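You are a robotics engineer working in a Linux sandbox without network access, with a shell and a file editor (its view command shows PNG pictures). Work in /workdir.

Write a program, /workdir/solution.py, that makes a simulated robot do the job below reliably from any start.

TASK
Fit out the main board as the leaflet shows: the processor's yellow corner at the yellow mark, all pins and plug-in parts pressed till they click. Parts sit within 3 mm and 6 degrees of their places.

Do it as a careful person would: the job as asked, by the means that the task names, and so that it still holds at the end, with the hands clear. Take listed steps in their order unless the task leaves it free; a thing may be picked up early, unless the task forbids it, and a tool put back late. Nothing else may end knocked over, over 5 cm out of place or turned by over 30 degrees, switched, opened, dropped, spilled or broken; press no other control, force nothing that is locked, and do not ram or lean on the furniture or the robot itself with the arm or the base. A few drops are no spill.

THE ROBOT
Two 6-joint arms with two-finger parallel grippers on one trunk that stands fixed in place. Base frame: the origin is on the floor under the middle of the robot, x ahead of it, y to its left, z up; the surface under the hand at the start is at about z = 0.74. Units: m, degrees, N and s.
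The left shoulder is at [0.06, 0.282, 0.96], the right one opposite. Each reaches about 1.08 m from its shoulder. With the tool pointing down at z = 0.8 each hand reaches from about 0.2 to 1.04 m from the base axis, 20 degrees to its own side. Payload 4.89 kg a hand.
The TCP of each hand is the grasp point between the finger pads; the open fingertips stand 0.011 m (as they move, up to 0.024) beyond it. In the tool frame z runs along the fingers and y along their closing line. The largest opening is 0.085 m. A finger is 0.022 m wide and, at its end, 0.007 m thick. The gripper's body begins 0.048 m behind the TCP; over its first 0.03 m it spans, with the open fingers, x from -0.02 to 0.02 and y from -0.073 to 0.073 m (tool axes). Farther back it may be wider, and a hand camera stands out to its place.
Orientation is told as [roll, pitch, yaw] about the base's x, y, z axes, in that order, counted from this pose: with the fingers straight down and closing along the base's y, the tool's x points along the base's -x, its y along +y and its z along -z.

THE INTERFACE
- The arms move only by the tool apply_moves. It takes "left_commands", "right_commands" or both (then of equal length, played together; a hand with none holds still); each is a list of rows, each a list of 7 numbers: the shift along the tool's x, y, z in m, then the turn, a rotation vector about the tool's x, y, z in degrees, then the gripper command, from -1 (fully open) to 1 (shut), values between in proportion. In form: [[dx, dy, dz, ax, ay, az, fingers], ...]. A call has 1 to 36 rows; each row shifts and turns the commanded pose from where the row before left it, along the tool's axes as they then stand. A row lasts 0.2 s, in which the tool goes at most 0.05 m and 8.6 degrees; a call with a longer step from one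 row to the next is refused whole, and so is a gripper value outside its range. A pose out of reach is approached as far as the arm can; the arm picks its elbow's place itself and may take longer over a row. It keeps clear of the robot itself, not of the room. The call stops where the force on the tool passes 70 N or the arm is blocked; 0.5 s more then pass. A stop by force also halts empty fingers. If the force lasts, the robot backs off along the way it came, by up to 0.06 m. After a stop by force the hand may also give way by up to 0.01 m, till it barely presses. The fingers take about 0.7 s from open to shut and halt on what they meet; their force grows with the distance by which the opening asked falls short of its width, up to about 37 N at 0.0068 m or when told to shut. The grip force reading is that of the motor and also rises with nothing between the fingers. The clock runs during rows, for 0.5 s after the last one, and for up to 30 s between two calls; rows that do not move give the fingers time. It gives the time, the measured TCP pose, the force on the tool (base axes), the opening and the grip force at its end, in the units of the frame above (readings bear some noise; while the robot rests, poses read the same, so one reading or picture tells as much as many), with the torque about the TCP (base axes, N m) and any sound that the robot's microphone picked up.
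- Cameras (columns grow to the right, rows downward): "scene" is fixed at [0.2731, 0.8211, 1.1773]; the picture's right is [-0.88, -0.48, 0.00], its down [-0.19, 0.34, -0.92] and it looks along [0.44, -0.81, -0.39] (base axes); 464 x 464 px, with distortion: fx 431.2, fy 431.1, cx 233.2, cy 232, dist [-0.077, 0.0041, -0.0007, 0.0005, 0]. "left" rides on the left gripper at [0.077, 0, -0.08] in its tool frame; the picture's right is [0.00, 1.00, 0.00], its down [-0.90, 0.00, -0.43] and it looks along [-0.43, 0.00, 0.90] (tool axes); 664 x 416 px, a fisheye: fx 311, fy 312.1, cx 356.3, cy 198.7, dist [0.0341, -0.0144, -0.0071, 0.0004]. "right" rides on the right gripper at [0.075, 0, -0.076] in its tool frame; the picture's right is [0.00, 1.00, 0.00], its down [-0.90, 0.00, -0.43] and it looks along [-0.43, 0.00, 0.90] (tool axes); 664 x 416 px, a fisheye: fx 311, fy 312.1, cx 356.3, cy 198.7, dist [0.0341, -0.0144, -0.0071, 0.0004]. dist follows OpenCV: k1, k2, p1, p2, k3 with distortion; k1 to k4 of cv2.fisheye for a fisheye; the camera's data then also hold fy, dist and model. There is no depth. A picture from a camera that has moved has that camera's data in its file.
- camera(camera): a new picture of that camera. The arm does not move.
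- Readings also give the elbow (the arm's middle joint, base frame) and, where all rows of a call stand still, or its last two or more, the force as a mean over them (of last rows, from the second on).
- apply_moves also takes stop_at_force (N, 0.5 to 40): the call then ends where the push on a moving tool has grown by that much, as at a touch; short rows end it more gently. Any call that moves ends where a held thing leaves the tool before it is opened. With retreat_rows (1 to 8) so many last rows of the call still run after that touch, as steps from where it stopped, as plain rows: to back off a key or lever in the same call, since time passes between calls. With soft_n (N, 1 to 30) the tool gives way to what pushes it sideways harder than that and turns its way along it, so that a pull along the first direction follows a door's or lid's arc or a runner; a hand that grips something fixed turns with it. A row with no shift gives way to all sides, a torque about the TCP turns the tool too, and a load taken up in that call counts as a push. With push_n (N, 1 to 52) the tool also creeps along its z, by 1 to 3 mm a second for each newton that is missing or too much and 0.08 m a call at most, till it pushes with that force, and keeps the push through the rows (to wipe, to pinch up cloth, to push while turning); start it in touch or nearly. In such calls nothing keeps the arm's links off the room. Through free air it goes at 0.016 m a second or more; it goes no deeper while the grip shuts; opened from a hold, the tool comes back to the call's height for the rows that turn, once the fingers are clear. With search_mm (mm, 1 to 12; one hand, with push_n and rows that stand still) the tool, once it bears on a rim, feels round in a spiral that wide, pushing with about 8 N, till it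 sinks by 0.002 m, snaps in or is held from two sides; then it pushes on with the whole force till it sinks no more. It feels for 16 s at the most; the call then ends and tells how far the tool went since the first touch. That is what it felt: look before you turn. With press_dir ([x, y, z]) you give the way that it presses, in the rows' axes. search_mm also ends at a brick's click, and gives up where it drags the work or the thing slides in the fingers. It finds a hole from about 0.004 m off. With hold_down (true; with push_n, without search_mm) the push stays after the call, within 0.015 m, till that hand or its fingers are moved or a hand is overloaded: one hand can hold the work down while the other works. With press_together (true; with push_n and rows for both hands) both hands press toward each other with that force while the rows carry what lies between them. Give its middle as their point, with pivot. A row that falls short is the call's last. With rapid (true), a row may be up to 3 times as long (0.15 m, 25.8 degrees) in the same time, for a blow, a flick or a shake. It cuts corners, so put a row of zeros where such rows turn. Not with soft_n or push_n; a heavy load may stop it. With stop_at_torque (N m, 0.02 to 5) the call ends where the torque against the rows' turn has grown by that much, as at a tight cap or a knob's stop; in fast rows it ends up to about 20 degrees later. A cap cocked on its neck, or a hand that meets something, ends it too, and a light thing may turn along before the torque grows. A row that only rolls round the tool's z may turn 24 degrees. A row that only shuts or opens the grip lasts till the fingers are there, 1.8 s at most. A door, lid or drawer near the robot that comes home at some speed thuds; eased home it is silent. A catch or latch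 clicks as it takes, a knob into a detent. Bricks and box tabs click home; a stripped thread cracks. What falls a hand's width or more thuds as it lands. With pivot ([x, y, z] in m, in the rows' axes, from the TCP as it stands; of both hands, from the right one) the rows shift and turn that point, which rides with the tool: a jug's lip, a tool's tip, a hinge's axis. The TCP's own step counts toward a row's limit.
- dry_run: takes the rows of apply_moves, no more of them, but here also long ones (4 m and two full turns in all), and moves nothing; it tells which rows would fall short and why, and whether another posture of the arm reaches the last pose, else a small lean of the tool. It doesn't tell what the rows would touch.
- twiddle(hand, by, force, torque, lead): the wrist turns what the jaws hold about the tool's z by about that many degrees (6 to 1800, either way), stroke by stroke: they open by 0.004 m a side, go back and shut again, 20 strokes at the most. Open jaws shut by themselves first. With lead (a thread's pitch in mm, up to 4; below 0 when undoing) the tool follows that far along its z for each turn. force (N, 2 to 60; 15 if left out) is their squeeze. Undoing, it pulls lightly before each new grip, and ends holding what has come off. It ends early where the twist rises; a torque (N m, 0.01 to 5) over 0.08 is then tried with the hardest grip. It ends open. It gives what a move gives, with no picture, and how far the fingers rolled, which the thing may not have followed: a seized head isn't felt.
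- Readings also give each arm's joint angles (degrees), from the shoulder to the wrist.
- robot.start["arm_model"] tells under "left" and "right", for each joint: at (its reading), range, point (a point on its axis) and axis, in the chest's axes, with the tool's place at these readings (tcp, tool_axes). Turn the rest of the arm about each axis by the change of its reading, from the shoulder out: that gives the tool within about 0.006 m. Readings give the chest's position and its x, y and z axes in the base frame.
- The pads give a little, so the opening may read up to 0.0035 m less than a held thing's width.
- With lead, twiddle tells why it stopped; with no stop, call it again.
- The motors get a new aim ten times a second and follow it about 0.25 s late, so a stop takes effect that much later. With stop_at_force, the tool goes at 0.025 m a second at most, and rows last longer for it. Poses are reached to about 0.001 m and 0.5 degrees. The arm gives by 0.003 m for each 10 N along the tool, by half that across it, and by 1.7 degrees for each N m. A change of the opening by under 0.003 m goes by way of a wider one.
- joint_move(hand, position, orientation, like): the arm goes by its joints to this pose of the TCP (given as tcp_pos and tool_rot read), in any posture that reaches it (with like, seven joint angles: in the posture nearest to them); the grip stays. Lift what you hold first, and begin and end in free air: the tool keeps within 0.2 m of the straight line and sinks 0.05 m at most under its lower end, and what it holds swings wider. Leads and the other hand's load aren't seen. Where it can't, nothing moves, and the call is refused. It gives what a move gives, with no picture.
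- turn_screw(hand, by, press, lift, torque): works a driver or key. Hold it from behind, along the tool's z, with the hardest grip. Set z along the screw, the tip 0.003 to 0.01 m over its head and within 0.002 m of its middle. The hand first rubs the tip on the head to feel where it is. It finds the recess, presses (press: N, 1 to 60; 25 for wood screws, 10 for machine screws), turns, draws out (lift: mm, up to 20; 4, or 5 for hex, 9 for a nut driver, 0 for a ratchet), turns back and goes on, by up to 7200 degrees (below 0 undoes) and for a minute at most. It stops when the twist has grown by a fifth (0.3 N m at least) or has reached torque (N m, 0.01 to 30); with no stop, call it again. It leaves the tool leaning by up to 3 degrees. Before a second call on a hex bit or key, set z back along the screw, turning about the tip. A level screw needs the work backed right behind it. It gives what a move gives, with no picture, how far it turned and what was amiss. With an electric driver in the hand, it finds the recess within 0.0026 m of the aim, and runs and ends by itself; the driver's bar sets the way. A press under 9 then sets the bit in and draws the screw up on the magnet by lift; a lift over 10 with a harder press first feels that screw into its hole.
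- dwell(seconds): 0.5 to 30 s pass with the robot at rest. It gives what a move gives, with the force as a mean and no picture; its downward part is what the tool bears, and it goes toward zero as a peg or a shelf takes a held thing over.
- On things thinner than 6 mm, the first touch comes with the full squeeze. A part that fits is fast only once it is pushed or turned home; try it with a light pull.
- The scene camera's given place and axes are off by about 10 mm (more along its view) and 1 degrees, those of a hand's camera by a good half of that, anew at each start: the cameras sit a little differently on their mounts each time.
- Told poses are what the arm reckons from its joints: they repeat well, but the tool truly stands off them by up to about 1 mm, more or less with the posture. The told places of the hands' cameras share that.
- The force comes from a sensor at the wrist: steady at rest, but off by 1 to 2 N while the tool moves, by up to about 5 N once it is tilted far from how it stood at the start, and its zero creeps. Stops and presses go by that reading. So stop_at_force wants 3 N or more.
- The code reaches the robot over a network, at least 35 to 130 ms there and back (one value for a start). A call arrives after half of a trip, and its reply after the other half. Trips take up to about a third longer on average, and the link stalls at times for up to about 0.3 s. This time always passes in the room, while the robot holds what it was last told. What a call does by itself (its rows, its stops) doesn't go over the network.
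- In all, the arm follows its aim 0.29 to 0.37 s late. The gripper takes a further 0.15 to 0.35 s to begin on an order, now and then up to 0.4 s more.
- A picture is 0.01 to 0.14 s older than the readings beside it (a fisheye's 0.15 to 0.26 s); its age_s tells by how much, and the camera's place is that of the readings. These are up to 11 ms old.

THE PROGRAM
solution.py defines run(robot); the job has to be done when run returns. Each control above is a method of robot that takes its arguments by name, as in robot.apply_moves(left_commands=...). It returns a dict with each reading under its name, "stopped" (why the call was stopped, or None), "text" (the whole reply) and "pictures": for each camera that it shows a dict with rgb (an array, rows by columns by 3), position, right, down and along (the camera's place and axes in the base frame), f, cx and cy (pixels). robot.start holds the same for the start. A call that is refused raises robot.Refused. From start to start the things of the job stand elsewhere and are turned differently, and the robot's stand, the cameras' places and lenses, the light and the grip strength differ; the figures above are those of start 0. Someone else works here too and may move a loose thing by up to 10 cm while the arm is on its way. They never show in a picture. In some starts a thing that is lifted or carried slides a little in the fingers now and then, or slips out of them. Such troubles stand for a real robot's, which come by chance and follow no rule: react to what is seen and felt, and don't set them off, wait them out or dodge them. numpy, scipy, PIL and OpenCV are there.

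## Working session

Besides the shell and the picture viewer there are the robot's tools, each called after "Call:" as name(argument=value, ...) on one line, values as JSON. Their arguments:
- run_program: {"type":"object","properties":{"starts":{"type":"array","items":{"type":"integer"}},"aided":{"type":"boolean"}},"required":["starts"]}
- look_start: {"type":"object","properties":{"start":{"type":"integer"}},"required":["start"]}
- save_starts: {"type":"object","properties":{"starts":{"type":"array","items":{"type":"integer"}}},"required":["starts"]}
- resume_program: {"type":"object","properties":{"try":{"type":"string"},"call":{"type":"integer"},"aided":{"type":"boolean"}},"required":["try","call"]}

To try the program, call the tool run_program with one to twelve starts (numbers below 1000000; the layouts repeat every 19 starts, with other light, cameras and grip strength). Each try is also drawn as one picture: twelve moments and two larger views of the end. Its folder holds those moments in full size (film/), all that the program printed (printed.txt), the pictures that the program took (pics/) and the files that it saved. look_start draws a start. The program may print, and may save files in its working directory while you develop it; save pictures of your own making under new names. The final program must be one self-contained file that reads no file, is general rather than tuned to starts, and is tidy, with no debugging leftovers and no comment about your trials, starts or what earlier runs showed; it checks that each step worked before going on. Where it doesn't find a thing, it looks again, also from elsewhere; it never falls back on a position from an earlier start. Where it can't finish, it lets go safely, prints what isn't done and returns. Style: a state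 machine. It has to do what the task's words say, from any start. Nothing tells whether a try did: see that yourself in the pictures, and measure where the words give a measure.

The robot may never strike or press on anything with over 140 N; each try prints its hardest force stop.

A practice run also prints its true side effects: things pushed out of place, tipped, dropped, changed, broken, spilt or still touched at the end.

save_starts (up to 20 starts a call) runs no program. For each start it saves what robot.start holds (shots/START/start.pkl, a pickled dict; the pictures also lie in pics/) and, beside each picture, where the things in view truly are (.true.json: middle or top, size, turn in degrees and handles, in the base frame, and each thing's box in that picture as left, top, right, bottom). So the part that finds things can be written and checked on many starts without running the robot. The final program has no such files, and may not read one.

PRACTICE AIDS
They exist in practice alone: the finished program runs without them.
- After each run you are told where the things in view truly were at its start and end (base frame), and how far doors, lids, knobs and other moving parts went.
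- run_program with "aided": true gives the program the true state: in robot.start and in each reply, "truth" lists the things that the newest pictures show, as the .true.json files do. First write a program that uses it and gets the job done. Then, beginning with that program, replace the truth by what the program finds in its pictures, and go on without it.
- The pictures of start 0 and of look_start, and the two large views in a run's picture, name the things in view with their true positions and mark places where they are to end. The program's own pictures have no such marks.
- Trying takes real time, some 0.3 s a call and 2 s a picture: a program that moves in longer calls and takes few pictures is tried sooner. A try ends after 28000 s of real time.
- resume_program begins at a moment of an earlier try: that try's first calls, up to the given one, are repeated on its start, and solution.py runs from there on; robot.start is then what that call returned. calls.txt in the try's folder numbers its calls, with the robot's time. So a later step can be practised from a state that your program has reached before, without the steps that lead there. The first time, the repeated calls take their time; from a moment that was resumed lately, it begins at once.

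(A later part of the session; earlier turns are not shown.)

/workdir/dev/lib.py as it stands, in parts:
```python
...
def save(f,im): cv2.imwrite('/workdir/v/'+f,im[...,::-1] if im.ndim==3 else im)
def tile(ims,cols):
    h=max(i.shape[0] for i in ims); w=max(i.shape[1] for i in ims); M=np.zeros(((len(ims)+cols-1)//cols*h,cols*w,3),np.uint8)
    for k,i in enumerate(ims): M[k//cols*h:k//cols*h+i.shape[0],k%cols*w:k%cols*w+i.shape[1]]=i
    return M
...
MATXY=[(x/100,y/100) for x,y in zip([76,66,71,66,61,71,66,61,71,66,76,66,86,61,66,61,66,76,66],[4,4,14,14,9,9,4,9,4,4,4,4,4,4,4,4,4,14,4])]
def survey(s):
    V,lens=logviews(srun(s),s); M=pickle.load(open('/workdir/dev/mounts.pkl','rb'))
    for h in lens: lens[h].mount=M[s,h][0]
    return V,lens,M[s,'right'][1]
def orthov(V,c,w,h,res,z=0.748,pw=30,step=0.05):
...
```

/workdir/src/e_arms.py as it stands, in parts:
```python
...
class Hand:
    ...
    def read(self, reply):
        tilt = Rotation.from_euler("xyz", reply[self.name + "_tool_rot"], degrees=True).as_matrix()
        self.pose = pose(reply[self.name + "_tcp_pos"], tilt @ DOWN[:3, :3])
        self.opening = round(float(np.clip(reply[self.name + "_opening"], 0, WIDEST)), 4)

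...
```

```bash
cd /workdir && cat src/f_plans.py; cat dev/plans.py; cat dev/detect.py; cat dev/par.sh; cat dev/build.py; cat dev/edit.py
```

```text
# ---------------------------------------------------------------- ways through the air

def arm_room(hand, tools, relief):
    """How far the arm stays above the things on the bench."""
    centres, radii = hand.arm(tools)
    centres = np.nan_to_num(centres)
    return np.min(centres[..., 2] - 0.8 * radii - relief.height(centres, 30), -1)


def strain(leeway):
    """The cost of a pose near the end of an arm's reach."""
    return np.where(leeway > 3, 3 * np.clip(1 - leeway / 20, 0, 1), np.inf)


def swept(hand, poses):
    """The way through some poses on which each joint turns evenly, in steps of one row."""
    way, joints = [poses[0]], hand.joints(np.array(poses))
    for first, last in zip(joints, joints[1:]):
        fine = hand.posture(np.linspace(first, last, 121))[0]
        rows = np.maximum(distance_between(fine[1:], fine[:-1]) / ROW_SHIFT, angle_between(fine[1:], fine[:-1]) / ROW_TURN)
        rows = np.r_[0, np.cumsum(rows)]
        shares = np.interp(np.linspace(0, rows[-1], int(rows[-1] * 1.05) + 2), rows, np.linspace(0, 1, 121))
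        way += list(hand.posture(first + shares[1:, None] * (last - first))[0])
    return way


def route(hand, goal, relief, other):
    """A way to goal that rises straight up, keeps clear of all, and comes straight down; or None."""
    points, obstacle = hand.outline(), other.balls(other.pose)
    ends = np.array([hand.pose, goal])
    least_gap = min(0.02, gap_between(hand.balls(ends), obstacle).min() - 3 * MM)
    lowest = carried(ends, points)[..., 2].min(1) - TABLE_Z
    needed = np.maximum(0.012 - relief.headroom(ends, points, 8), 0)
    near_by = pose((0.42, 0.15 * hand.side, 1.0)) @ DOWN
    for detour, level in itertools.product(([], [near_by], [hand.home]), (0, 0.04, 0.06, 0.08, 0.11, 0.15, 0.2, 0.28)):
        tops = []
        for end, height in zip(ends, np.maximum(needed, level - lowest)):
            rising = lifted(end, np.linspace(0, height, 12))
            tops.append(rising[np.cumprod(hand.leeway(rising[1:]) > 0).sum()])
        if np.isnan(hand.joints(np.array(tops))).any():
            return None
        over = np.array(swept(hand, [tops[0], *detour, tops[1]]))
        way = np.array(divided([ends[0], tops[0]], 0.03)[1:] + list(over[1:]) + divided([tops[1], ends[1]], 0.025)[1:])
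        between = np.concatenate([over, [blend(A, B, 0.5) for A, B in zip(over, over[1:])]])
        if relief.headroom(between, points, 7).min() > 0.006 and arm_room(hand, over, relief).min() > 0.005 \
                and hand.leeway(over).min() > -20 and gap_between(hand.balls(way), obstacle).min() > least_gap:
            moving = (distance_between(way[1:], way[:-1]) > 1e-5) | (angle_between(way[1:], way[:-1]) > 0.01)
            return list(way[np.r_[distance_between(way[0], hand.pose) > 1e-5, moving]]) or [goal]
    return None


def viewpoints(hand, target, distance, elevation, relief, obstacle, near, unlike=(), subject=None, scene=()):
    """Tool poses from which a hand's camera sees a point, the best first.

    They are near to the tool pose near, and look from other sides than the eyes in unlike do.
    subject holds points and normals that should not be hidden by the scene.
    """
    count = 6000
    azimuth = RANDOM.uniform(0, 2 * np.pi, count)
    rise = np.clip(elevation + RANDOM.normal(size=count) * 14, 18, 90)
    reach, offset = RANDOM.uniform(0.95, 1.35, count), RANDOM.normal(size=(count, 2)).clip(-2, 2)
    outward = np.column_stack([np.cos(azimuth), np.sin(azimuth), np.tan(np.radians(rise - 1e-3))])
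    outward = unit(outward)
    rays = hand.lens.rays(hand.lens.centre + (0, -45) + offset * (60, 28))
    tools = frame(target + outward * (distance * reach)[:, None], -outward, RANDOM.normal(size=(count, 3))) \
        @ inverse(hand.lens.mount @ frame(np.zeros(3), rays, Y))
    turning = np.nan_to_num(np.abs(hand.joints(tools) - hand.joints(near)))
    cost = strain(hand.leeway(tools)) + ((rise - elevation) / 16) ** 2 + 4 * reach + 0.25 * dot(offset, offset) \
        + turning.max(1) / 70 + turning.sum(1) / 300
    for eye in unlike:
        cost += 6 * dot(outward, unit(eye - target)) ** 4
    order = np.argsort(cost)[:min(900, np.isfinite(cost).sum())]
    order = order[gap_between(hand.balls(tools[order]), obstacle) > 0.025]
    order = order[(relief.headroom(tools[order], hand.outline(), 8) > 0.02) & (arm_room(hand, tools[order], relief) > 0.02)]
    order = order[:40]
    for index in order if subject else []:
        cost[index] += 8 * hidden_share((tools[index] @ hand.lens.mount)[:3, 3], *subject, scene)
    return tools[order[np.argsort(cost[order])]]


def hidden_share(eye, points, normals, scene):
    facing = np.maximum(dot(unit(eye - points), normals), 0) + 1e-6
    hidden = trace(scene, eye, unit(points - eye))[0] < np.linalg.norm(points - eye, axis=1) - MM
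    return np.average(hidden, weights=facing)


# ---------------------------------------------------------------- ways to hold a part

GRIP = np.dtype([("tool", float, (4, 4)), ("width", float), ("depth", float), ("risk", float), ("lever", float),
                 ("gap", float), ("shortfall", float), ("cost", float)])
TIP_DEPTHS = np.array([3, 4.5, 6, 8, 10.5, 13, 16, 19.5, 23, 27, 32]) * MM
# From tight to roomy: the gap between an open finger and the part, the margin round it in cells, and the cost.
ROOMS = [(2.5 * MM, 1, 4.0), (4 * MM, 2, 1.5), (6.5 * MM, 3, 0.0)]
STEEPEST = 58
HAND_OVER_COST = 6.0


def pinches(shape, axes, faces):
    """The grips with the fingers along these axes; faces holds (x, z, least y, greatest y) across the shape."""
    x, y, z = apply(inverse(axes), shape.cloud).T
    step = max(3 * MM, shape.radius / 11)
    for offset in np.arange(np.ceil((x.min() - 6 * MM) / step), (x.max() + 6 * MM) / step) * step:
        strip = np.abs(x - offset) < 12.2 * MM
        top = z[np.abs(x - offset) < 21 * MM].min()
        tips = z[strip].min() + TIP_DEPTHS
        tips = tips[(tips < top + 34 * MM) & (tips < z[strip].max() + 4 * MM)]
        between = z[strip] < tips[:, None] + 1.2 * MM
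        lows, highs = np.where(between, y[strip], 1).min(1), np.where(between, y[strip], -1).max(1)
        under = faces[np.abs(faces[:, 0] - offset) < 9.8 * MM]
        for tip, low, high in zip(tips, lows, highs):
            touch = under[(under[:, 1] < tip - 1.2 * MM) & (under[:, 2] < low + 0.35 * MM) & (under[:, 3] > high - 0.35 * MM), :2]
            if len(touch) > 3 and 1.2 * MM < high - low < WIDEST - 6 * MM:
                centre, spread = touch.mean(0), np.sqrt(touch.var(0).sum())
                if spread > 1.1 * MM and tip - centre[1] < 18 * MM:
                    risk = (8 * MM + 0.25 * np.linalg.norm(centre)) / spread + 5 * MM / (tip - touch[:, 1].min()) \
                        + abs(centre[0] - offset) / 0.008 + max(0, tip - centre[1] - 9 * MM) / 0.004
                    middle = apply(axes, (centre[0], (low + high) / 2, centre[1]))
                    tool = axes @ pose((offset, (low + high) / 2, tip - finger_reach(high - low)))
                    yield tool, high - low, tip - top, risk, np.hypot(*middle[:2]), 0, 0, 0


@functools.cache
def grips_of(kind):
    """All the ways in which the fingers can hold a part; tool is the tool's pose in the part's frame."""
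    shape, rows, far = kind.shape, [], 100.0
    span = np.arange(-shape.radius, shape.radius, max(0.7 * MM, shape.radius / 45))
    grid = np.stack(np.meshgrid(span, [0.0], span), -1).reshape(-1, 3)
    for closing in kind.closings:
        base = frame(shape.middle, Z if abs(closing[2]) < 0.5 else X, closing)
        low, high = [side * (far - shape.cast(apply(base, side * far * Y), unit(grid - side * far * Y) @ base[:3, :3].T)[0])
                     for side in (-1, 1)]
        hit = np.isfinite(low) & np.isfinite(high)
        for R in turn(Y, np.arange(0, 360, 15)):
            rows += pinches(shape, base @ R, np.column_stack([(grid[hit] @ R[:3, :3])[:, ::2], low[hit], high[hit]]))
    grips = np.array(rows * 2, GRIP)
    grips["tool"][len(rows):] = grips["tool"][len(rows):] @ turn(Z, 180)
    return grips


def with_twins(kind, grips):
    """The grips once for each twin of the part."""
    twins = np.tile(grips, (len(kind.twins), 1))
    twins["tool"] = kind.twins[:, None] @ grips["tool"]
    return twins


def hand_room(tools, opening, relief, margin):
    """How far a gripper stays above the things on the bench."""
    fingers, body = hand_points(round(opening / MM))
    tools = tools.astype(np.float32)
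    return np.minimum(relief.headroom(tools, fingers, margin), relief.headroom(tools, body, margin + 2) - 4 * MM)


def rated(hand, grips, T, relief, allowance=0.0):
    """The grips with their cost and gap for a part at T, and by how much, up to allowance, the hand has to stay higher."""
    grips = grips.copy()
    flat = grips.reshape(-1)
    tools = T @ flat["tool"]
    tilt, slope = np.degrees(np.arccos(np.clip(-tools[:, 2, 2], -1, 1))), np.abs(tools[:, 2, 1])
    cost = (tilt / 28) ** 2 + 20 * slope ** 2
    alive = np.nonzero((tilt < STEEPEST) & (slope < 0.45))[0]
    clear = backed(tools[alive], flat["depth"][alive] + 0.012)
    cost[alive] += strain(np.minimum(hand.leeway(tools[alive]), hand.leeway(lifted(clear, 0.03))))
    alive = alive[np.isfinite(cost[alive]) & (arm_room(hand, tools[alive], relief) > 0.01)]
    flat["cost"] = np.inf
    for gap, margin, price in ROOMS:
        room = np.full(len(flat), -np.inf)
        for width in np.unique(np.round(flat["width"][alive], 3)):
            group = alive[np.round(flat["width"][alive], 3) == width]
            room[group] = np.inf if width + 2 * gap < WIDEST + MM else -np.inf
            for opening, share in ((width + 2 * gap, 0), (width, 0), (width + 2 * gap, 0.6), (width + 2 * gap, 1.3)):
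                group = group[room[group] > 0.5 * MM - allowance]
                poses = backed(tools[group], flat["depth"][group] * share)
                room[group] = np.minimum(room[group], hand_room(poses, min(opening, WIDEST), relief, margin))
        alive = alive[room[alive] > 0.5 * MM - allowance]
        shortfall = np.maximum(0.5 * MM - room[alive], 0)
        total = cost[alive] + price + 2.5 * np.clip(1 - room[alive] / (3 * MM), 0, 1) + (shortfall > 0) * 2 + shortfall / (2 * MM)
        better = total < flat["cost"][alive]
        for field, values in (("cost", total), ("shortfall", shortfall), ("gap", 0 * total + gap)):
            flat[field][alive[better]] = values[better]
    return grips


def pickings(hand, kind, T, relief):
    """The grips by which a hand can take a part that lies at T; one row for each twin."""
    grips = rated(hand, with_twins(kind, grips_of(kind)), T, relief)
    grips["cost"] += grips["risk"]
    return grips


def seatings(hand, kind, grips, seat, relief):
    """For each grip, the twin of it by which a hand can best bring a part to its seat."""
    twins = rated(hand, with_twins(kind, grips), seat, relief, kind.allowance)
    tools = seat @ twins["tool"]
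    twins["cost"] += twins["risk"] / 2 + twins["lever"] / (5 * MM) + 1.5 * np.maximum(-tools[..., 2, 0], 0)
    return twins[twins["cost"].argmin(0), np.arange(len(grips))]


def varied(grips, count):
    """The cheapest grips, leaving out those much like a cheaper one."""
    grips = grips[np.isfinite(grips["cost"])]
    grips, chosen = grips[np.argsort(grips["cost"])], []
    while len(grips) and len(chosen) < count:
        chosen.append(grips[0])
        best = grips["tool"][0]
        grips = grips[(distance_between(grips["tool"], best) > 4 * MM) | (angle_between(grips["tool"], best) > 20)]
    return np.array(chosen, GRIP)


def hands_apart(tool, opening, others, other_opening, sparse=1):
    """For each of the other tool poses: how far that gripper stays from this one."""
    points = carried(inverse(tool) @ others, np.vstack(hand_points(round(other_opening / MM)))[::sparse])
    near = hand_shape(round(opening, 3)).clearance(points.reshape(-1, 3), 0.008)
    return near.reshape(points.shape[:-1]).min(-1)


def hand_over_room(given, taken):
    """How far the grippers stay apart while one comes and shuts, and the other opens and leaves."""
    rooms = []
    for still, moving in ((given, taken), (taken, given)):
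        way = backed(moving["tool"], np.array([0, 0.01, 0.02, 0.035, 0.055, 0.08]))
        rooms += [hands_apart(still["tool"], still["width"], way, min(moving["width"] + 2 * PASSING_GAP, WIDEST)).min(),
                  hands_apart(still["tool"], still["width"], way[:1], moving["width"]).min()]
    return min(rooms)


PASSING_GAP, LEAST_PASSING_ROOM = 5 * MM, 2.5 * MM
MEETING_POSES = np.array([pose(place) @ turn(Z, yaw) @ turn(Y, pitch) @ turn(X, roll) @ DOWN
                          for place in itertools.product((0.42, 0.54), (-0.08, 0.08), (0.86, 0.94))
                          for yaw in range(-40, 41, 20) for pitch in range(-60, 41, 20) for roll in range(-30, 31, 15)])


def meeting(giver, taker, given, taken, relief):
    """Where a part should be while it changes hands, or None."""
    first, second = given["tool"], taken["tool"]
    middle = frame((first[:3, 3] + second[:3, 3]) / 2, first[:3, 2] + second[:3, 2] + 0.05 * first[:3, 0],
                   (second[:3, 2] - first[:3, 2]) * giver.side)
    poses = MEETING_POSES @ inverse(middle)
    cost = 8 * poses[:, 2, 3] + angle_between(MEETING_POSES, DOWN) / 60
    for hand, tool in ((giver, first), (taker, second)):
        cost += strain(np.minimum(hand.leeway(poses @ tool), hand.leeway(backed(poses @ tool, 0.1))))
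    for T in poses[np.argsort(cost)[:min(60, np.isfinite(cost).sum())]]:
        rooms = [min(arm_room(hand, T @ tool, relief), hand_room((T @ tool)[None], WIDEST, relief, 8)[0] - 0.03)
                 for hand, tool in ((giver, first), (taker, second))]
        if min(rooms) > 0.02 and gap_between(giver.arm(T @ first), taker.arm(T @ second)) > 0.025:
            return T
    return None


class Plan:
    """How a part is taken and, if it has to change hands, where and by which grip."""

    def __init__(self, hand, grip, cost, taken=None, meeting_pose=None):
        self.hand, self.grip, self.cost, self.taken, self.meeting = hand, grip, cost, taken, meeting_pose


def hand_over_plan(giver, taker, kind, picks, seats, relief):
    """The cheapest way to pass a part from one of the picking grips to one of the seating grips, or None."""
    takes = varied(with_twins(kind, seats)[::max(1, len(kind.twins) // 4)].ravel(), 160)
    pairs = []
    for given in varied(picks.ravel(), 40):
        if len(pairs) > 30 and given["cost"] + takes["cost"][0] > sorted(pair[0] for pair in pairs)[10]:
            break
        room = np.full(len(takes), -1.0)
        for width in np.unique(np.round(takes["width"], 3)):
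            group = (np.round(takes["width"], 3) == width) & (takes["tool"][:, :3, 2] @ given["tool"][:3, 2] < 0.6)
            room[group] = hands_apart(given["tool"], given["width"], takes["tool"][group], width + 2 * PASSING_GAP, 6)
        cost = np.where(room > LEAST_PASSING_ROOM, given["cost"] + takes["cost"] + (8 * MM - room) / (1.5 * MM), np.inf)
        pairs += [(cost[k], given, takes[k]) for k in np.argsort(cost)[:5] if np.isfinite(cost[k])]
    best = None
    for least, given, taken in sorted(pairs, key=lambda pair: pair[0])[:60]:
        if best and least + HAND_OVER_COST > best.cost:
            break
        room = hand_over_room(given, taken)
        cost = given["cost"] + taken["cost"] + (8 * MM - room) / (1.5 * MM) + HAND_OVER_COST
        if room > LEAST_PASSING_ROOM and (best is None or cost < best.cost):
            T = meeting(giver, taker, given, taken, relief)
            best = best if T is None else Plan(giver, given, cost, taken, T)
    return best


def best_plan(hands, kind, picks, seats, relief):
    """The cheapest plan, or None; picks and seats hold the rated grips of each hand."""
    plans = []
    for hand, pick in picks.items():
        cost = pick["cost"] + seats[hand]["cost"]
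        index = np.unravel_index(cost.argmin(), cost.shape)
        if np.isfinite(cost[index]):
            plans.append(Plan(hand, pick[index], cost[index]))
    for giver, taker in itertools.permutations(hands):
        least = picks[giver]["cost"].min() + seats[taker]["cost"].min() + HAND_OVER_COST if giver in picks else np.inf
        if least < min([plan.cost for plan in plans], default=np.inf):
            plans += filter(None, [hand_over_plan(giver, taker, kind, picks[giver], seats[taker], relief)])
    return min(plans, key=lambda plan: plan.cost, default=None)
exec(open('/workdir/dev/lib.py').read())
st=pickle.load(open('/workdir/shots/0/start.pkl','rb')); H=[Hand(n,st) for n in('left','right')]
def desc(g,T):
    t=T@g['tool']; tip=apply(g['tool'],(0,0,finger_reach(g['width'])))*1e3
    return 'w%.0f tip(%.0f,%.0f,%.0f) t%.0f%s g%.1f s%.1f c%.1f'%(g['width']*1e3,*tip,np.degrees(np.arccos(min(1,-t[2,2]))),'u' if t[2,0]<-0.2 else '',g['gap']*1e3,g['shortfall']*1e3,g['cost'])
for s in map(int,[a for a in sys.argv[1:] if a!='-v']):
    r=pickle.load(open(f'/workdir/dev/layout{s}.pkl','rb')); B=r['board']; t00=time.time()
    fixed=[(ROOM,r['room']),(LEAFLET,r['leaflet']),(BOARD,B),(TRAYS[0],r['trays'][0]),(TRAYS[1],r['trays'][1])]
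    loose=[[n,T] for n,T,m in r['parts'] if m>0.25]; out=[]
    for name,xyz in STEPS:
        k=PARTS[name]; seat=B@shift(*xyz); best=None; t0=time.time(); seats=None
        for th in [l for l in loose if l[0]==name]:
            rel=Relief(fixed+[(SHAPES[l[0]],l[1]) for l in loose if l is not th])
            if seats is None: seats={h:seatings(h,k,grips_of(k),seat,rel) for h in H}
            picks={h:pickings(h,k,th[1],rel) for h in H}
            p=best_plan(H,k,picks,seats,rel)
            if best is None or p and (best[0] is None or p.cost<best[0].cost): best=(p,th,picks)
        if best is None: out.append(name+' MISSING'); continue
        p,th,picks=best
        if p is None: txt='%s NOPLAN pick %.1f seat %.1f'%(name,min(x['cost'].min() for x in picks.values()),min(x['cost'].min() for x in seats.values()))
        else:
            txt='%s %s %.1f [%s]'%(name,p.hand.name[0],p.cost,desc(p.grip,th[1]))
            if p.taken is not None: txt+=' HO [%s] room %.1f'%(desc(p.taken,seat),hand_over_room(p.grip,p.taken)*1e3)
            else:
                g=p.grip.copy().reshape(1); txt+=' -> [%s]'%desc(seatings(p.hand,k,g,seat,rel)[0],seat)
        if '-v' in sys.argv: print('  ',txt,'%.1fs'%(time.time()-t0))
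        elif p is None: out.append(txt)
        elif p.cost>13 or p.taken is not None: out.append('%s %.0f%s'%(name,p.cost,'H' if p.taken is not None else ''))
        loose=[l for l in loose if l is not th]; fixed.append((k.shape,seat))
    print(s,'%.0fs'%(time.time()-t00),'; '.join(out),flush=True)
exec(open('/workdir/dev/lib.py').read())
TN={'cooler':'finned cooler'}
for s in map(int,sys.argv[1:]):
    V,lens,B=survey(s); true=truescene(s,V,B); tr=struth(s); t=time.time()
    M=true[0][1]; L=find_leaflet(V[4:8],M); sc=[(ROOM,M),(LEAFLET,L)]; E=[Evidence(v,sc) for v in V[:12]]; out=[]; res={'room':M,'leaflet':L,'parts':[]}
    def add(sh,T):
        sc.append((sh,T))
        for e in E:
            if e.view.lens.shows(e.view.pixels(T[:3,3]),-60) or sh.radius>0.1: e.explain(sc[-1:])
    r=search(Kind('b',BOARD),E,sc,M[:2,3],(0.3,0.4)); add(BOARD,r.pose); res['board']=r.pose; exp={}; res['trays']=[None,None]
    if distance_between(r.pose,B)>0.003: out.append('BOARD BAD')
    for i in (1,0):
        r=search(STOCKED_TRAYS[i],E,sc,M[:2,3],(0.3,0.4)); add(TRAYS[i],r.pose); res['trays'][i]=r.pose
        if distance_between(r.pose,true[3+i][1])>0.003: out.append('TRAY BAD')
        for n,p,y in HOLDERS[i]: exp.setdefault(n,[]).append(r.pose@shift(*p)@turn(Z,y))
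    ims=[]
    for n,k in PARTS.items():
        for j in range([a for a,_ in STEPS].count(n)):
            ex=[T for T in exp.get(n,[]) if all(distance_between(T,P)>0.005 for sh,P in sc if sh is k.shape)]
            r=search(k,E,sc,M[:2,3]-(0.06,0),(0.32,0.52),ex)
            if r is None: out.append(n+' NONE'); continue
            c=apply(r.pose,k.shape.middle); T=[x for x in tr if x['name']==TN.get(n,n)]; flag=''
            if T:
                x=min(T,key=lambda x:np.linalg.norm(c-x['centre'])); d=np.linalg.norm(c-x['centre'])*1e3; dt=abs(np.degrees(np.arccos(r.pose[2,2]))-x['tilt'])
                if d>3.5 or dt>6: flag=' d%.0f t%.0f'%(d,dt)
            if flag or r.merit<0.42 and "memory" not in n: out.append('%s %.2f/%.2f%s'%(n,r.score,r.merit,flag))
            ims.append(draw((best_placed(E,c)+E)[0].view,[(k.shape,r.pose)],c,max(k.shape.radius*1.2,0.025),size=110,text='%.2f'%r.merit,around=sc))
            add(k.shape,r.pose); res['parts'].append((n,r.pose,r.merit))
    save(f'd{s}.png',np.hstack([cv2.resize(i,(110,110)) for i in ims]+[np.zeros((110,110,3),np.uint8)]*(18-len(ims)))); pickle.dump(res,open(f'/workdir/dev/layout{s}.pkl','wb'))
    print(s,'%.0fs'%(time.time()-t),'; '.join(out),flush=True)
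#!/bin/bash
python3 $1 0 1 2 3 4 5 6 7 8 9 > /tmp/o1 2>&1 & python3 $1 10 11 12 13 14 15 16 17 18 > /tmp/o2 2>&1; wait; cat /tmp/o1 /tmp/o2
import glob,sys
# python3 dev/build.py            -> final program from src/
# python3 dev/build.py exp/x.py   -> src (without z_) + experiment
fs=sorted(glob.glob('/workdir/src/[a-z]_*.py'))
if len(sys.argv)>1: fs=fs+sys.argv[1:]
open('/workdir/solution.py','w').write(''.join(open(f).read() for f in fs))
compile(open('/workdir/solution.py').read(),'solution.py','exec'); print(len(open('/workdir/solution.py').readlines()),'lines')
def edit(f,*pairs):
    s=open('/workdir/'+f).read()
    for a,b in zip(pairs[::2],pairs[1::2]):
        assert s.count(a)==1,(f,s.count(a),a)
        s=s.replace(a,b)
    open('/workdir/'+f,'w').write(s)
```

```bash
cd /workdir && cat dev/lib.py; ls runs; cat exp/survey.py; cat exp/phys2.py
```

```text
import glob,os,pickle,sys,json,time
os.environ.setdefault('OPENBLAS_NUM_THREADS','1')
for _f in sorted(glob.glob('/workdir/src/[a-y]_*.py')): exec(compile(open(_f).read(),_f,'exec'))
np.set_printoptions(precision=2,suppress=True,linewidth=170)
def told_place(p): return frame(p['position'],p['along'],p['down'])
def toolpose(st,h): return pose(st[h+'_tcp_pos'],Rotation.from_euler('xyz',st[h+'_tool_rot'],degrees=True).as_matrix()@DOWN[:3,:3])
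def mklens(start,h):
    if isinstance(start,int): start=pickle.load(open(f'/workdir/shots/{start}/start.pkl','rb'))
    return Lens(start['pictures'][h],toolpose(start,h))
def save(f,im): cv2.imwrite('/workdir/v/'+f,im[...,::-1] if im.ndim==3 else im)
def tile(ims,cols):
    h=max(i.shape[0] for i in ims); w=max(i.shape[1] for i in ims); M=np.zeros(((len(ims)+cols-1)//cols*h,cols*w,3),np.uint8)
    for k,i in enumerate(ims): M[k//cols*h:k//cols*h+i.shape[0],k%cols*w:k%cols*w+i.shape[1]]=i
    return M
def draw(view,items,centre=None,half=None,size=480,gam=0.7,around=(),box=None,text=''):
    if box is None:
        c=view.pixels(np.array(centre)); r=half/np.linalg.norm(centre-view.eye)*view.lens.focus[0]; box=(c[0]-r,c[1]-r,c[0]+r,c[1]+r)
    s=size/(box[2]-box[0]); H=int((box[3]-box[1])*s)
    im=cv2.warpAffine(view.rgb,np.array([[s,0,-s*box[0]],[0,s,-s*box[1]]]),(size,H),flags=cv2.INTER_CUBIC)
    im=(255*(im/255.)**gam).astype(np.uint8)
    for shape,T in items:
        ar=[a for a in list(around)+view.hands if a[0] is not shape]
        e=Edges(view,shape,T,ar,2); m=e.pull(T,0.9)[3]
        for p,a,w,k in zip(e.pixels,e.across,e.weight,m):
            t=np.array([a[1],-a[0]])*min(0.8,4/s); q=[tuple(np.round(((p+d)-box[:2])*s*16).astype(int)) for d in (-t,t)]
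            cv2.line(im,q[0],q[1],(0,255,0) if k>0.4 else (255,0,255),1,cv2.LINE_AA,4)
    cv2.putText(im,text,(3,14),0,0.5,(255,255,0),1)
    return im
def show6(T): return np.r_[T[:3,3]*1e3,np.degrees(rotation_vector(T))]
def logviews(run,start):
    L=pickle.load(open(f'/workdir/runs/{run}/log.pkl','rb')); lens={h:mklens(start,h) for h in('left','right')}; V=[]
    for r in L:
        (h,p),=r['pictures'].items(); v=View(p['rgb'],lens[h],r['st'].get('read',told_place(p)@inverse(lens[h].told)),r['st'][h+'_opening']); v.hand=h; v.st=r['st']; V.append(v)
    return V,lens
def baviews(run,start):
    sys.path.insert(0,'/workdir/dev'); import base
    fs,cc,_=pickle.load(open(f'/workdir/runs/{run}/ba.pkl','rb')); lens={h:mklens(start,h) for h in('left','right')}; V=[]
    for f,c in zip(fs,cc):
        if '000_' in f: continue
        h='left' if 'left' in f else 'right'; p=json.load(open('/workdir/'+f[:-4]+'.json')); p['rgb']=c.rgb
        v=View(p['rgb'],lens[h],pose(c.p,c.R)@inverse(lens[h].mount),0.0853); v.hand=h; v.name=f[-13:]; V.append(v)
    return V,lens
def facefit(shape,obs,reach=3,only=None,prior=1.5,quiet=False):
    """obs: list of (view,T,around). prints face positions of each solid."""
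    data={}
    for v,T,around in obs:
        e=Edges(v,shape,T,[a for a in list(around)+v.hands if a[0] is not shape],reach)
        pts,slope,_,_=e.pull(T,1); slope=slope@T[:3,:3]
        done=np.zeros(len(pts),bool)
        for k,s in list(enumerate(shape.solids))[::-1]:
            if not s.sharp: continue
            q=apply(inverse(s.place),e.points); g=slope@s.place[:3,:3]; tol=2e-5
            inz=(q[:,2]>s.span[0]-tol)&(q[:,2]<s.span[1]+tol)
            cols=[(np.abs(q[:,2]-z)<tol)*g[:,2] for z in s.span]
            if s.radius:
                d=q[:,:2]-s.outline.mean(0); on=inz&(np.abs(np.linalg.norm(d,axis=1)-s.radius)<tol)
                cols+=[g[:,0],g[:,1],np.sum(unit(d)*g[:,:2],1)/2]
            else:
                st,run,out=s.sides(); D=q[:,:2]@out[:,:2].T-np.sum(out[:,:2]*st,1); on=inz&(np.abs(D.max(1))<tol)
                cols+=[(np.abs(D[:,j])<tol)*(g@out[j]) for j in range(len(out))]
            on&=~done; done|=on
            if on.any(): data.setdefault(k,[]).append((np.array(cols).T[on]*MM,e.steps[on],e.trust[on],e.weight[on]))
    res={}
    for k in sorted(data):
        if only is not None and k not in only: continue
        s=shape.solids[k]; J,S,Tr,W=[np.concatenate(c) for c in zip(*data[k])]; x=np.zeros(J.shape[1])
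        for sp in list(np.geomspace(reach/2,0.5,8))+[0.5]*3:
            miss=S-(J@x)[:,None]; m=Tr*np.exp(-.5*(miss/sp)**2); r=(miss*m**2).sum(1)/((m**2).sum(1)+1e-12); w=W*m.max(1)/(m.max(1)+.3)/sp**2*0.1
            A=J.T@(J*w[:,None])+np.eye(len(x))/prior**2; x+=np.linalg.solve(A,J.T@(w*r)-x/prior**2)
        sd=np.sqrt(np.diag(np.linalg.inv(A))); f=lambda a,d:('%.2f'%a if d<0.12 else '%.1f?'%a if d<0.5 else '(%.1f)'%a)
        o=s.place[:3,3]*1e3; ax=s.place[:3,:3]; nm=lambda n:'xyz'[np.abs(n).argmax()]
        def val(n,off): # n: world dir, off: along n
            sg=np.sign(n[np.abs(n).argmax()]); return sg*(off+n@o)
        txt=nm(ax[:,2])+'[%s %s]'%tuple(f(val(ax[:,2],s.span[i]*1e3+x[i]),sd[i]) for i in (0,1))
        if s.radius:
            c=s.outline.mean(0)*1e3; txt+=' c %s %s d %s'%(f(val(ax[:,0],c[0]+x[2]),sd[2]),f(val(ax[:,1],c[1]+x[3]),sd[3]),f(2e3*s.radius+x[4],sd[4]))
        else:
            st,run,out=s.sides(); vs=[]
            for j in range(len(out)):
                n=ax@out[j]; vs.append((nm(n) if np.abs(n).max()>.999 else '/',val(n,out[j,:2]@st[j]*1e3+x[2+j]) if np.abs(n).max()>.999 else x[2+j],sd[2+j]))
            for a in 'xyz/':
                u=sorted((b,c) for n,b,c in vs if n==a)
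                if u: txt+=' %s[%s]'%(a,' '.join(f(*t) for t in u))+('c%.2f w%.2f'%((u[0][0]+u[1][0])/2,u[1][0]-u[0][0]) if len(u)==2 and a!='/' else '')
        if not quiet: print(k,s.colour,txt,'m%.2f'%np.average(m.max(1),weights=W))
        res[k]=x
    return res
sys.path.insert(0,'/workdir/dev')
def srun(s): return ('007' if s<10 else '008')+f'_start{s}'
def struth(s):
    L=pickle.load(open(f'/workdir/runs/{srun(s)}/log.pkl','rb')); T={}
    for l in L:
        for t in l['truth']: T[(t['name'],tuple(t['centre']))]=t
    return [T[k] for k in sorted(T)]
def boardpose(tr):
    t=[t for t in tr if t['name']=='main board'][0]; return pose((*t['centre'][:2],BOARD_Z),turn(Z,t['yaw'])[:3,:3])
def mounterr(l): return show6(inverse(l.told)@l.mount)
MATXY=[(x/100,y/100) for x,y in zip([76,66,71,66,61,71,66,61,71,66,76,66,86,61,66,61,66,76,66],[4,4,14,14,9,9,4,9,4,4,4,4,4,4,4,4,4,14,4])]
def survey(s):
    V,lens=logviews(srun(s),s); M=pickle.load(open('/workdir/dev/mounts.pkl','rb'))
    for h in lens: lens[h].mount=M[s,h][0]
    return V,lens,M[s,'right'][1]
def orthov(V,c,w,h,res,z=0.748,pw=30,step=0.05):
    u,v=np.meshgrid((np.arange(int(w/res))+.5)*res-w/2,h/2-(np.arange(int(h/res))+.5)*res)
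    P=np.dstack([c[0]+v,c[1]-u,0*u+z]); acc=np.zeros(P.shape); W=np.zeros(P.shape[:2])
    for vw in V:
        px=vw.pixels(P); m=vw.lens.shows(px)&~((px[...,1]>245)&(np.abs(px[...,0]-vw.lens.centre[0])>75))&(px[...,1]<370)
        d=unit(vw.eye-P)[...,2]; wt=m*d**pw; acc+=cv2.remap(vw.rgb,px.astype(np.float32),None,cv2.INTER_CUBIC)*wt[...,None]; W+=wt
    im=(255*(acc/(W[...,None]+1e-40)/255.)**0.75).astype(np.uint8)
    if step:
        ov=im.copy(); H,Wd=im.shape[:2]
        for k in range(-40,60):
            x=int(round(Wd/2-(k*step-c[1])/res-.5)); y=int(round(H/2-(k*step-c[0])/res-.5))
            if 0<=x<Wd: cv2.line(ov,(x,0),(x,H),(255,255,0),1); cv2.putText(im,'%d'%round(k*step*1e3),(x+2,12),0,0.4,(255,0,0),1)
            if 0<=y<H: cv2.line(ov,(0,y),(Wd,y),(255,255,0),1); cv2.putText(im,'%d'%round(k*step*1e3),(2,y-2),0,0.4,(255,0,0),1)
        im=cv2.addWeighted(im,0.85,ov,0.15,0)
    return im
def shown(s,run='009'):
    V,lens=logviews(f'{run}_start{s}',s); M=pickle.load(open('/workdir/dev/mounts.pkl','rb'))
    for h in lens: lens[h].mount=M[s,h][0]
    for v in V:
        v.tag=v.st['tag']; v.others=[(hand_shape(round(v.st['other'][1],4)),v.st['other'][0])]
    return V
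def rectv(v,T,xr,yr,res,step=10,gam=0.7,text=''):
    """plane z=0 of T; x right, y up; ranges mm"""
    xs=np.arange(xr[0],xr[1],res)+res/2; ys=np.arange(yr[1],yr[0],-res)-res/2
    u,w=np.meshgrid(xs,ys); P=apply(T,np.dstack([u,w,0*u])*MM)
    vs=v if isinstance(v,list) else [v]
    im=np.mean([cv2.remap(q.rgb,q.pixels(P).astype(np.float32),None,cv2.INTER_CUBIC) for q in vs],0)
    im=(255*(im/255.)**gam).astype(np.uint8); ov=im.copy(); H,W=im.shape[:2]
    if step:
      for k in range(-60,60):
        x=int(round((k*step-xr[0])/res-.5)); y=int(round((yr[1]-k*step)/res-.5))
        if 0<=x<W: cv2.line(ov,(x,0),(x,H),(255,255,0),1); cv2.putText(im,'%d'%(k*step),(x+2,12),0,0.4,(0,255,255),1)
        if 0<=y<H: cv2.line(ov,(0,y),(W,y),(255,255,0),1); cv2.putText(im,'%d'%(k*step),(2,y-2),0,0.4,(0,255,255),1)
    im=cv2.addWeighted(im,0.85,ov,0.15,0); cv2.putText(im,text,(3,H-5),0,0.5,(255,255,0),1)
    return im
def handfix(v):
    """the other hand's true pose in this view, by its fingers"""
    sh,H=v.others[0]; o=v.others; v.others=[]
    f=Fit(sh,H,[v],(2,2,2,.5,.5,.5),reaches=(5,3,2),centre=H[:3,3]); v.others=[(sh,f.pose)]; return f
def tri(vs,pts,off,half,size):
    """pts: {index:(u,v) within crop}; gives point in the holder's tool frame, mm"""
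    A=np.zeros((3,3)); b=np.zeros(3); R=[]
    for i,(u,w) in pts.items():
        v=vs[i]; H=v.others[0][1]; C=apply(H,(0,0,off)); c=v.pixels(C); r=half/np.linalg.norm(C-v.eye)*v.lens.focus[0]
        d=v.rays(c-r+np.array([u%size,w%size])*2*r/size)@H[:3,:3]; e=apply(inverse(H),v.eye); P=np.eye(3)-np.outer(d,d); A+=P; b+=P@e; R.append((P,e))
    p=np.linalg.solve(A,b); return p*1e3, max(np.linalg.norm(P@(p-e)) for P,e in R)*1e3
def showviews(s,name):
    vs=[v for v in shown(s) if v.tag==name+' show']
    for v in vs: handfix(v)
    return vs
SHAPES={n:k.shape for n,k in PARTS.items()}
def truescene(s,V,B):
    tr=struth(s); g=lambda n:[t for t in tr if t['name']==n]
    M=pose((MATXY[s][0]-.003,MATXY[s][1],TABLE_Z))
    a=g('security module')[0]; m=g('memory card')[0]; p=g('processor')[0]
    T1=pose((*a['centre'][:2],0.744))@turn(Z,a['yaw'])@shift(0,52); T2=pose((*p['centre'][:2],0.744))@turn(Z,m['yaw'])@shift(52.3,-67.5)
    sc=[(ROOM,M),(LEAFLET,M@shift(178)),(BOARD,B),(TRAYS[0],T1),(TRAYS[1],T2)]
    for T,H in ((T1,HOLDERS[0][2:6]),(T2,HOLDERS[1][:3])):
        sc+=[(SHAPES[n],T@shift(*p)@turn(Z,y)) for n,p,y in H]
    return sc
002_start1
003_start0
004_start0
005_start6
005_start9
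006_start6
007_start0
007_start1
007_start2
007_start3
007_start4
007_start5
007_start6
007_start7
007_start8
007_start9
008_start10
008_start11
008_start12
008_start13
008_start14
008_start15
008_start16
008_start17
008_start18
009_start1
009_start18
009_start4
009_start5
010_start1
010_start18
011_start1
012_start1
012_start18

import os,pickle,time
def camera_pose(hand, eye, pitch, yaw=0.0):
    R = turn(Z, yaw) @ turn(Y, pitch) @ DOWN
    return pose(np.array(eye) - apply(R, hand.lens.mount[:3, 3]), R[:3, :3])
def run(robot):
    s=int(os.getcwd().split('start')[-1])%19; t0=time.time()
    mx=[76,66,71,66,61,71,66,61,71,66,76,66,86,61,66,61,66,76,66][s]/100; my=[4,4,14,14,9,9,4,9,4,4,4,4,4,4,4,4,4,14,4][s]/100
    rig=Rig(robot); log=[]; truth={}
    def shot(h):
        r=robot.camera(camera=h.name); log.append({'pictures':r['pictures'],'st':{h.name+'_opening':h.opening},'truth':r.get('truth')})
    for col,rows in ((0,(-0.24,-0.07,0.10)),(1,(0.10,-0.07,-0.24))):
        for x in rows:
            st=rig.play({rig.left:[camera_pose(rig.left,(mx+x,my+0.27-0.18*col,1.01),15)],rig.right:[camera_pose(rig.right,(mx+x,my-0.09-0.18*col,1.01),15)]},rest=2)
            if st: print(st)
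            shot(rig.left); shot(rig.right)
    b=[t for l in log for t in l['truth'] if t['name']=='main board'][0]['centre']
    for h in rig.hands:
        o=rig.other(h); rig.play({o:[pose((0.45,0.45*o.side,1.0),DOWN[:3,:3])]})
        for yaw,op in ((-70,0.085),(20,0.05),(110,0.02)):
            yaw*=-h.side; h.asked=op
            st=rig.play({h:[camera_pose(h,np.r_[b[:2],0.93]-0.05*apply(turn(Z,yaw),X),5,yaw)]},rest=2)
            if st: print(st)
            shot(h)
        h.asked=0.085
    pickle.dump(log,open('log.pkl','wb')); print('real',time.time()-t0)

import os,pickle,time
def run(robot):
    s=int(os.getcwd().split('start')[-1])%19; t0=time.time()
    M=pickle.load(open('/workdir/dev/mounts.pkl','rb')); B=M[s,'right'][1]
    rig=Rig(robot); log=[]; L,R=rig.left,rig.right; np.set_printoptions(precision=1,suppress=True)
    out=open('out.txt','w')
    def P(*a): print(*a,file=out,flush=True)
    for h in rig.hands: h.lens.mount=M[s,h.name][0]
    def shot(h,tag):
        r=robot.camera(camera=h.name); o=rig.other(h)
        log.append({'pictures':r['pictures'],'st':{h.name+'_opening':h.opening,'tag':tag,'other':(o.tool,o.opening),'read':h.tool},'truth':r.get('truth')})
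        return View(r['pictures'][h.name]['rgb'],h.lens,h.tool,round(h.opening,4))
    def park(h): return pose((0.45,0.4*h.side,1.0),DOWN[:3,:3])
    def at(x,y,z,yaw): return pose((x,y,z))@turn(Z,yaw)
    def err(h,T): return np.r_[(h.tool[:3,3]-T[:3,3])*1e3,np.degrees(rotation_vector(h.tool@inverse(T)))]
    def heard():
        t=re.findall(r'heard: [a-z, ]*',rig.heard); rig.heard=''; return t
    def grasp(z,w,yaw=0,x=0,y=0): return shift(x,y,z)@shift(z=finger_reach(w*MM)/MM)@turn(Z,yaw)@DOWN
    J={1:[('processor',R,at(.703,-.132,.757,0),grasp(-1.5,37.5),52,(35,20,5,0),8),
          ('cooler',R,None,grasp(18,50),70,(35,20,9.7,0),15),
          ('push pin',R,at(.618,-.126,.745,0),grasp(29,13),30,(-2.5,-17.5,0.7,0),13.5),
          ('square heat sink',L,at(.759,.012,.74,-30),grasp(8,28),46,(-57,-17,1.5,0),4.6),
          ('coin cell',L,at(.541,.216,.746,-90),grasp(12,3),20,(-99,-20,0.6,0),10.3),
          ('disk module',L,at(.586,.316,.746,-90),grasp(24,6),24,(-97,-79,0.6,0),7.1),
          ('boot stick',L,at(.587,.216,.746,-90),grasp(24,8),24,(-99,-47,0.6,0),7.6),
          ('security module',L,at(.587,.266,.746,-90),grasp(14,6),24,(-59,-79,0.6,0),7.1),
          ('memory card',R,at(.540,-.182,.746,-90),grasp(14,4),20,(35,-50,0.6,0),6)],
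       18:[('narrow heat sink',L,at(.82,.33,.74,3),grasp(8,14,90),34,(100,22,1.5,0),4.6),
          ('switch',L,at(.459,.023,.74,2),grasp(11,14),34,(-61,-52,0.6,0),8.2),
          ('buzzer',L,at(.788,.223,.74,44.1),grasp(11,14),34,(-27,58,0.6,0),8.2),
          ('memory card',R,at(.514,-.187,.746,-89),grasp(14,4),20,(35,-50,0.6,0),6),
          ('network card',L,at(.672,.267,.746,180)@shift(-7,7.5,0),grasp(45,2,90),22,(-64,66,0.6,0),8.8)]}[s]
    for name,h,T,g,op,seat,top in J:
        sh=SHAPES[name]; o=rig.other(h); rig.play({o:[park(o)]})
        if T is None: T=at(.683,-.272,.744,0)
        S=shift(*seat[:3])@turn(Z,seat[3])
        sym={'square heat sink':4,'cooler':4,'push pin':4,'switch':2,'buzzer':2,'narrow heat sink':2,'coin cell':2}.get(name,1)
        _,g,S=max([(min(h.leeway(T@gg),h.leeway(B@SS@gg),60)-0.1*angle_between(T@gg,B@SS@gg)-0.05*angle_between(T@gg,DOWN),gg,SS) for gg in (g,g@turn(Z,180)) for SS in [S@turn(Z,360/sym*k) for k in range(sym)]],key=lambda r:r[0])
        h.asked=op*MM; rig.play({h:[lifted(T@g,0.12)@shift(y=40)]},rest=2); v1=shot(h,name+' pre')
        rig.play({h:[lifted(T@g,0.04)]},rest=2); v2=shot(h,name+' pre')
        tl=5 if name=='cooler' else 1 if 'card' in name else 0.1
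        f=max((Fit(sh,T@turn(a,d),[v1,v2],(2,2,2 if name=='cooler' else .3,tl,tl,3 if name!='buzzer' else 0.1)) for a,d in ([(X,4),(X,-4),(Y,4),(Y,-4)] if name=='cooler' else [(X,0)])),key=lambda f:f.score)
        P('=====',name,'score %.2f'%f.score,(f.pose[:3,3]-T[:3,3])*1e3,'%.1f'%angle_between(f.pose,T)); T=f.pose; G=T@g
        rig.play({h:[lifted(G,0.02)]},rest=1); e0=err(h,lifted(G,0.02))
        st=rig.play({h:[G]},rest=1,stop_at_force=8); P('grasp',st,e0,err(h,G)); g=inverse(T)@h.tool; g=g@shift(y=-g[:3,1]@g[:3,3]*1e3)
        h.asked=0; rig.play({h:[]},rest=7); G=h.tool; f0=h.force.copy()
        rig.play({h:[lifted(G,0.02)]},step=0.005); rig.play({h:[lifted(G,0.09)]})
        K=B@S@g; hov=(top-seat[2]+6)*MM
        rig.play({h:[pose((*K[:2,3],h.tool[2,3]),K[:3,:3]),lifted(K,hov+0.01)]},rest=2); v=shot(h,name+' hover')
        fb=Fit(BOARD,B,[v],(2,2,.5,.2,.2,.5),around=[(sh,h.tool@inverse(g))])
        fp=Fit(sh,h.tool@inverse(g),[v],(1,1,1,1,1,1),around=[(BOARD,fb.pose)],reaches=(3,2))
        P('hover op %.1f board %.2f'%(h.opening*1e3,fb.score),(apply(fb.pose,S[:3,3])-apply(B,S[:3,3]))*1e3,'part %.2f'%fp.score,(inverse(h.tool)@fp.pose-inverse(g))[:3,3]*1e3,'%.1f'%angle_between(fp.pose,h.tool@inverse(g)))
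        Bh=fb.pose; K=Bh@S@g
        def where(): return (inverse(Bh@S)@h.tool@inverse(g))[:3,3]*1e3+(0,0,seat[2])
        def descend(dx,dy):
            lag=h.aim@inverse(h.tool); Ko=lag@Bh@S@shift(dx,dy)@g
            rig.play({h:[lifted(Ko,hov+0.004),lifted(Ko,hov-0.003)]},rest=1,step=0.005); w0=where(); f0=h.force.copy()
            st=rig.play({h:[lifted(Ko,-0.001)]},rest=1,step=0.0012,stop_at_force=4)
            hd=heard(); P(' off',dx,dy,w0,'->',where(),(h.force-f0)@(Bh@S)[:3,:3],(st or '')[:80],hd); return hd
        def special(**k):
            t=rig.robot.apply_moves(**{h.name+'_commands':[[0,0,0,0,0,0,1]]*k.pop('n')},**k); rig.note(t); h.aim=h.tool
            P('   ',k,where(),h.force,t['clock'],t['stopped'],heard(),[l for l in t['text'].split('\n') if not re.match(r'(left|right|chest|clock|truth|heard)',l)])
        hd=descend(0,0)
        if name not in('processor','cooler'):
            if not hd: special(n=8,push_n=14,soft_n=2)
            rig.play({h:[lifted(h.tool,hov+0.012)]},step=0.003); rig.play({h:[lifted(h.aim,-0.006)]},rest=1); P('  out',heard(),'%.1f'%(h.opening*1e3))
            hd=descend(1.3,-1.3)
            special(n=3,push_n=13,search_mm=3)
        else: special(n=6,push_n=5,soft_n=1)
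        shot(h,name+' in')
        h.asked=h.opening+0.008; rig.play({h:[]},rest=5); rig.play({h:[lifted(h.aim,0.04)]},step=0.01,rest=2); v=shot(h,name+' done')
        fb=Fit(BOARD,Bh,[v],(2,2,.5,.2,.2,.5),around=[(sh,Bh@S)]); fp=Fit(sh,fb.pose@S,[v],(.5,.5,2,1,1,1),around=[(BOARD,fb.pose)])
        P('  board moved',(apply(fb.pose,S[:3,3])-apply(Bh,S[:3,3]))*1e3,'after %.2f'%fp.score,(inverse(fb.pose)@fp.pose)[:3,3]*1e3,heard())
        rig.play({h:[lifted(h.tool,0.08)]})
    for h in rig.hands: rig.play({h:[park(h)]})
    pickle.dump(log,open('log.pkl','wb')); print('real',time.time()-t0)
```

```bash
cd /workdir && cat > /tmp/t.py <<'E'
exec(open('/workdir/dev/lib.py').read())
ims=[]
for s in (1,5):
    V,lens,B=survey(s); ims.append(orthov(V[:12],(MATXY[s][0]-0.06,MATXY[s][1]),0.84,0.56,0.0008,step=0))
save('a.png',tile(ims,1))
E
python3 /tmp/t.py; ls v | head -80 | tr '\n' ' '
```

```text
a.png d0.png d1.png d10.png d11.png d12.png d13.png d14.png d15.png d16.png d17.png d18.png d2.png d3.png d4.png d5.png d6.png d7.png d8.png d9.png l0.png l1.png l10.png l11.png l12.png l13.png l14.png l15.png l16.png l17.png l18.png l2.png l3.png l4.png l5.png l6.png l7.png l8.png l9.png m.png m2.png m3.png m4.png mont.py o.png o0.png s0_left.png s0_right.png s0_scene.png t.png 
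```

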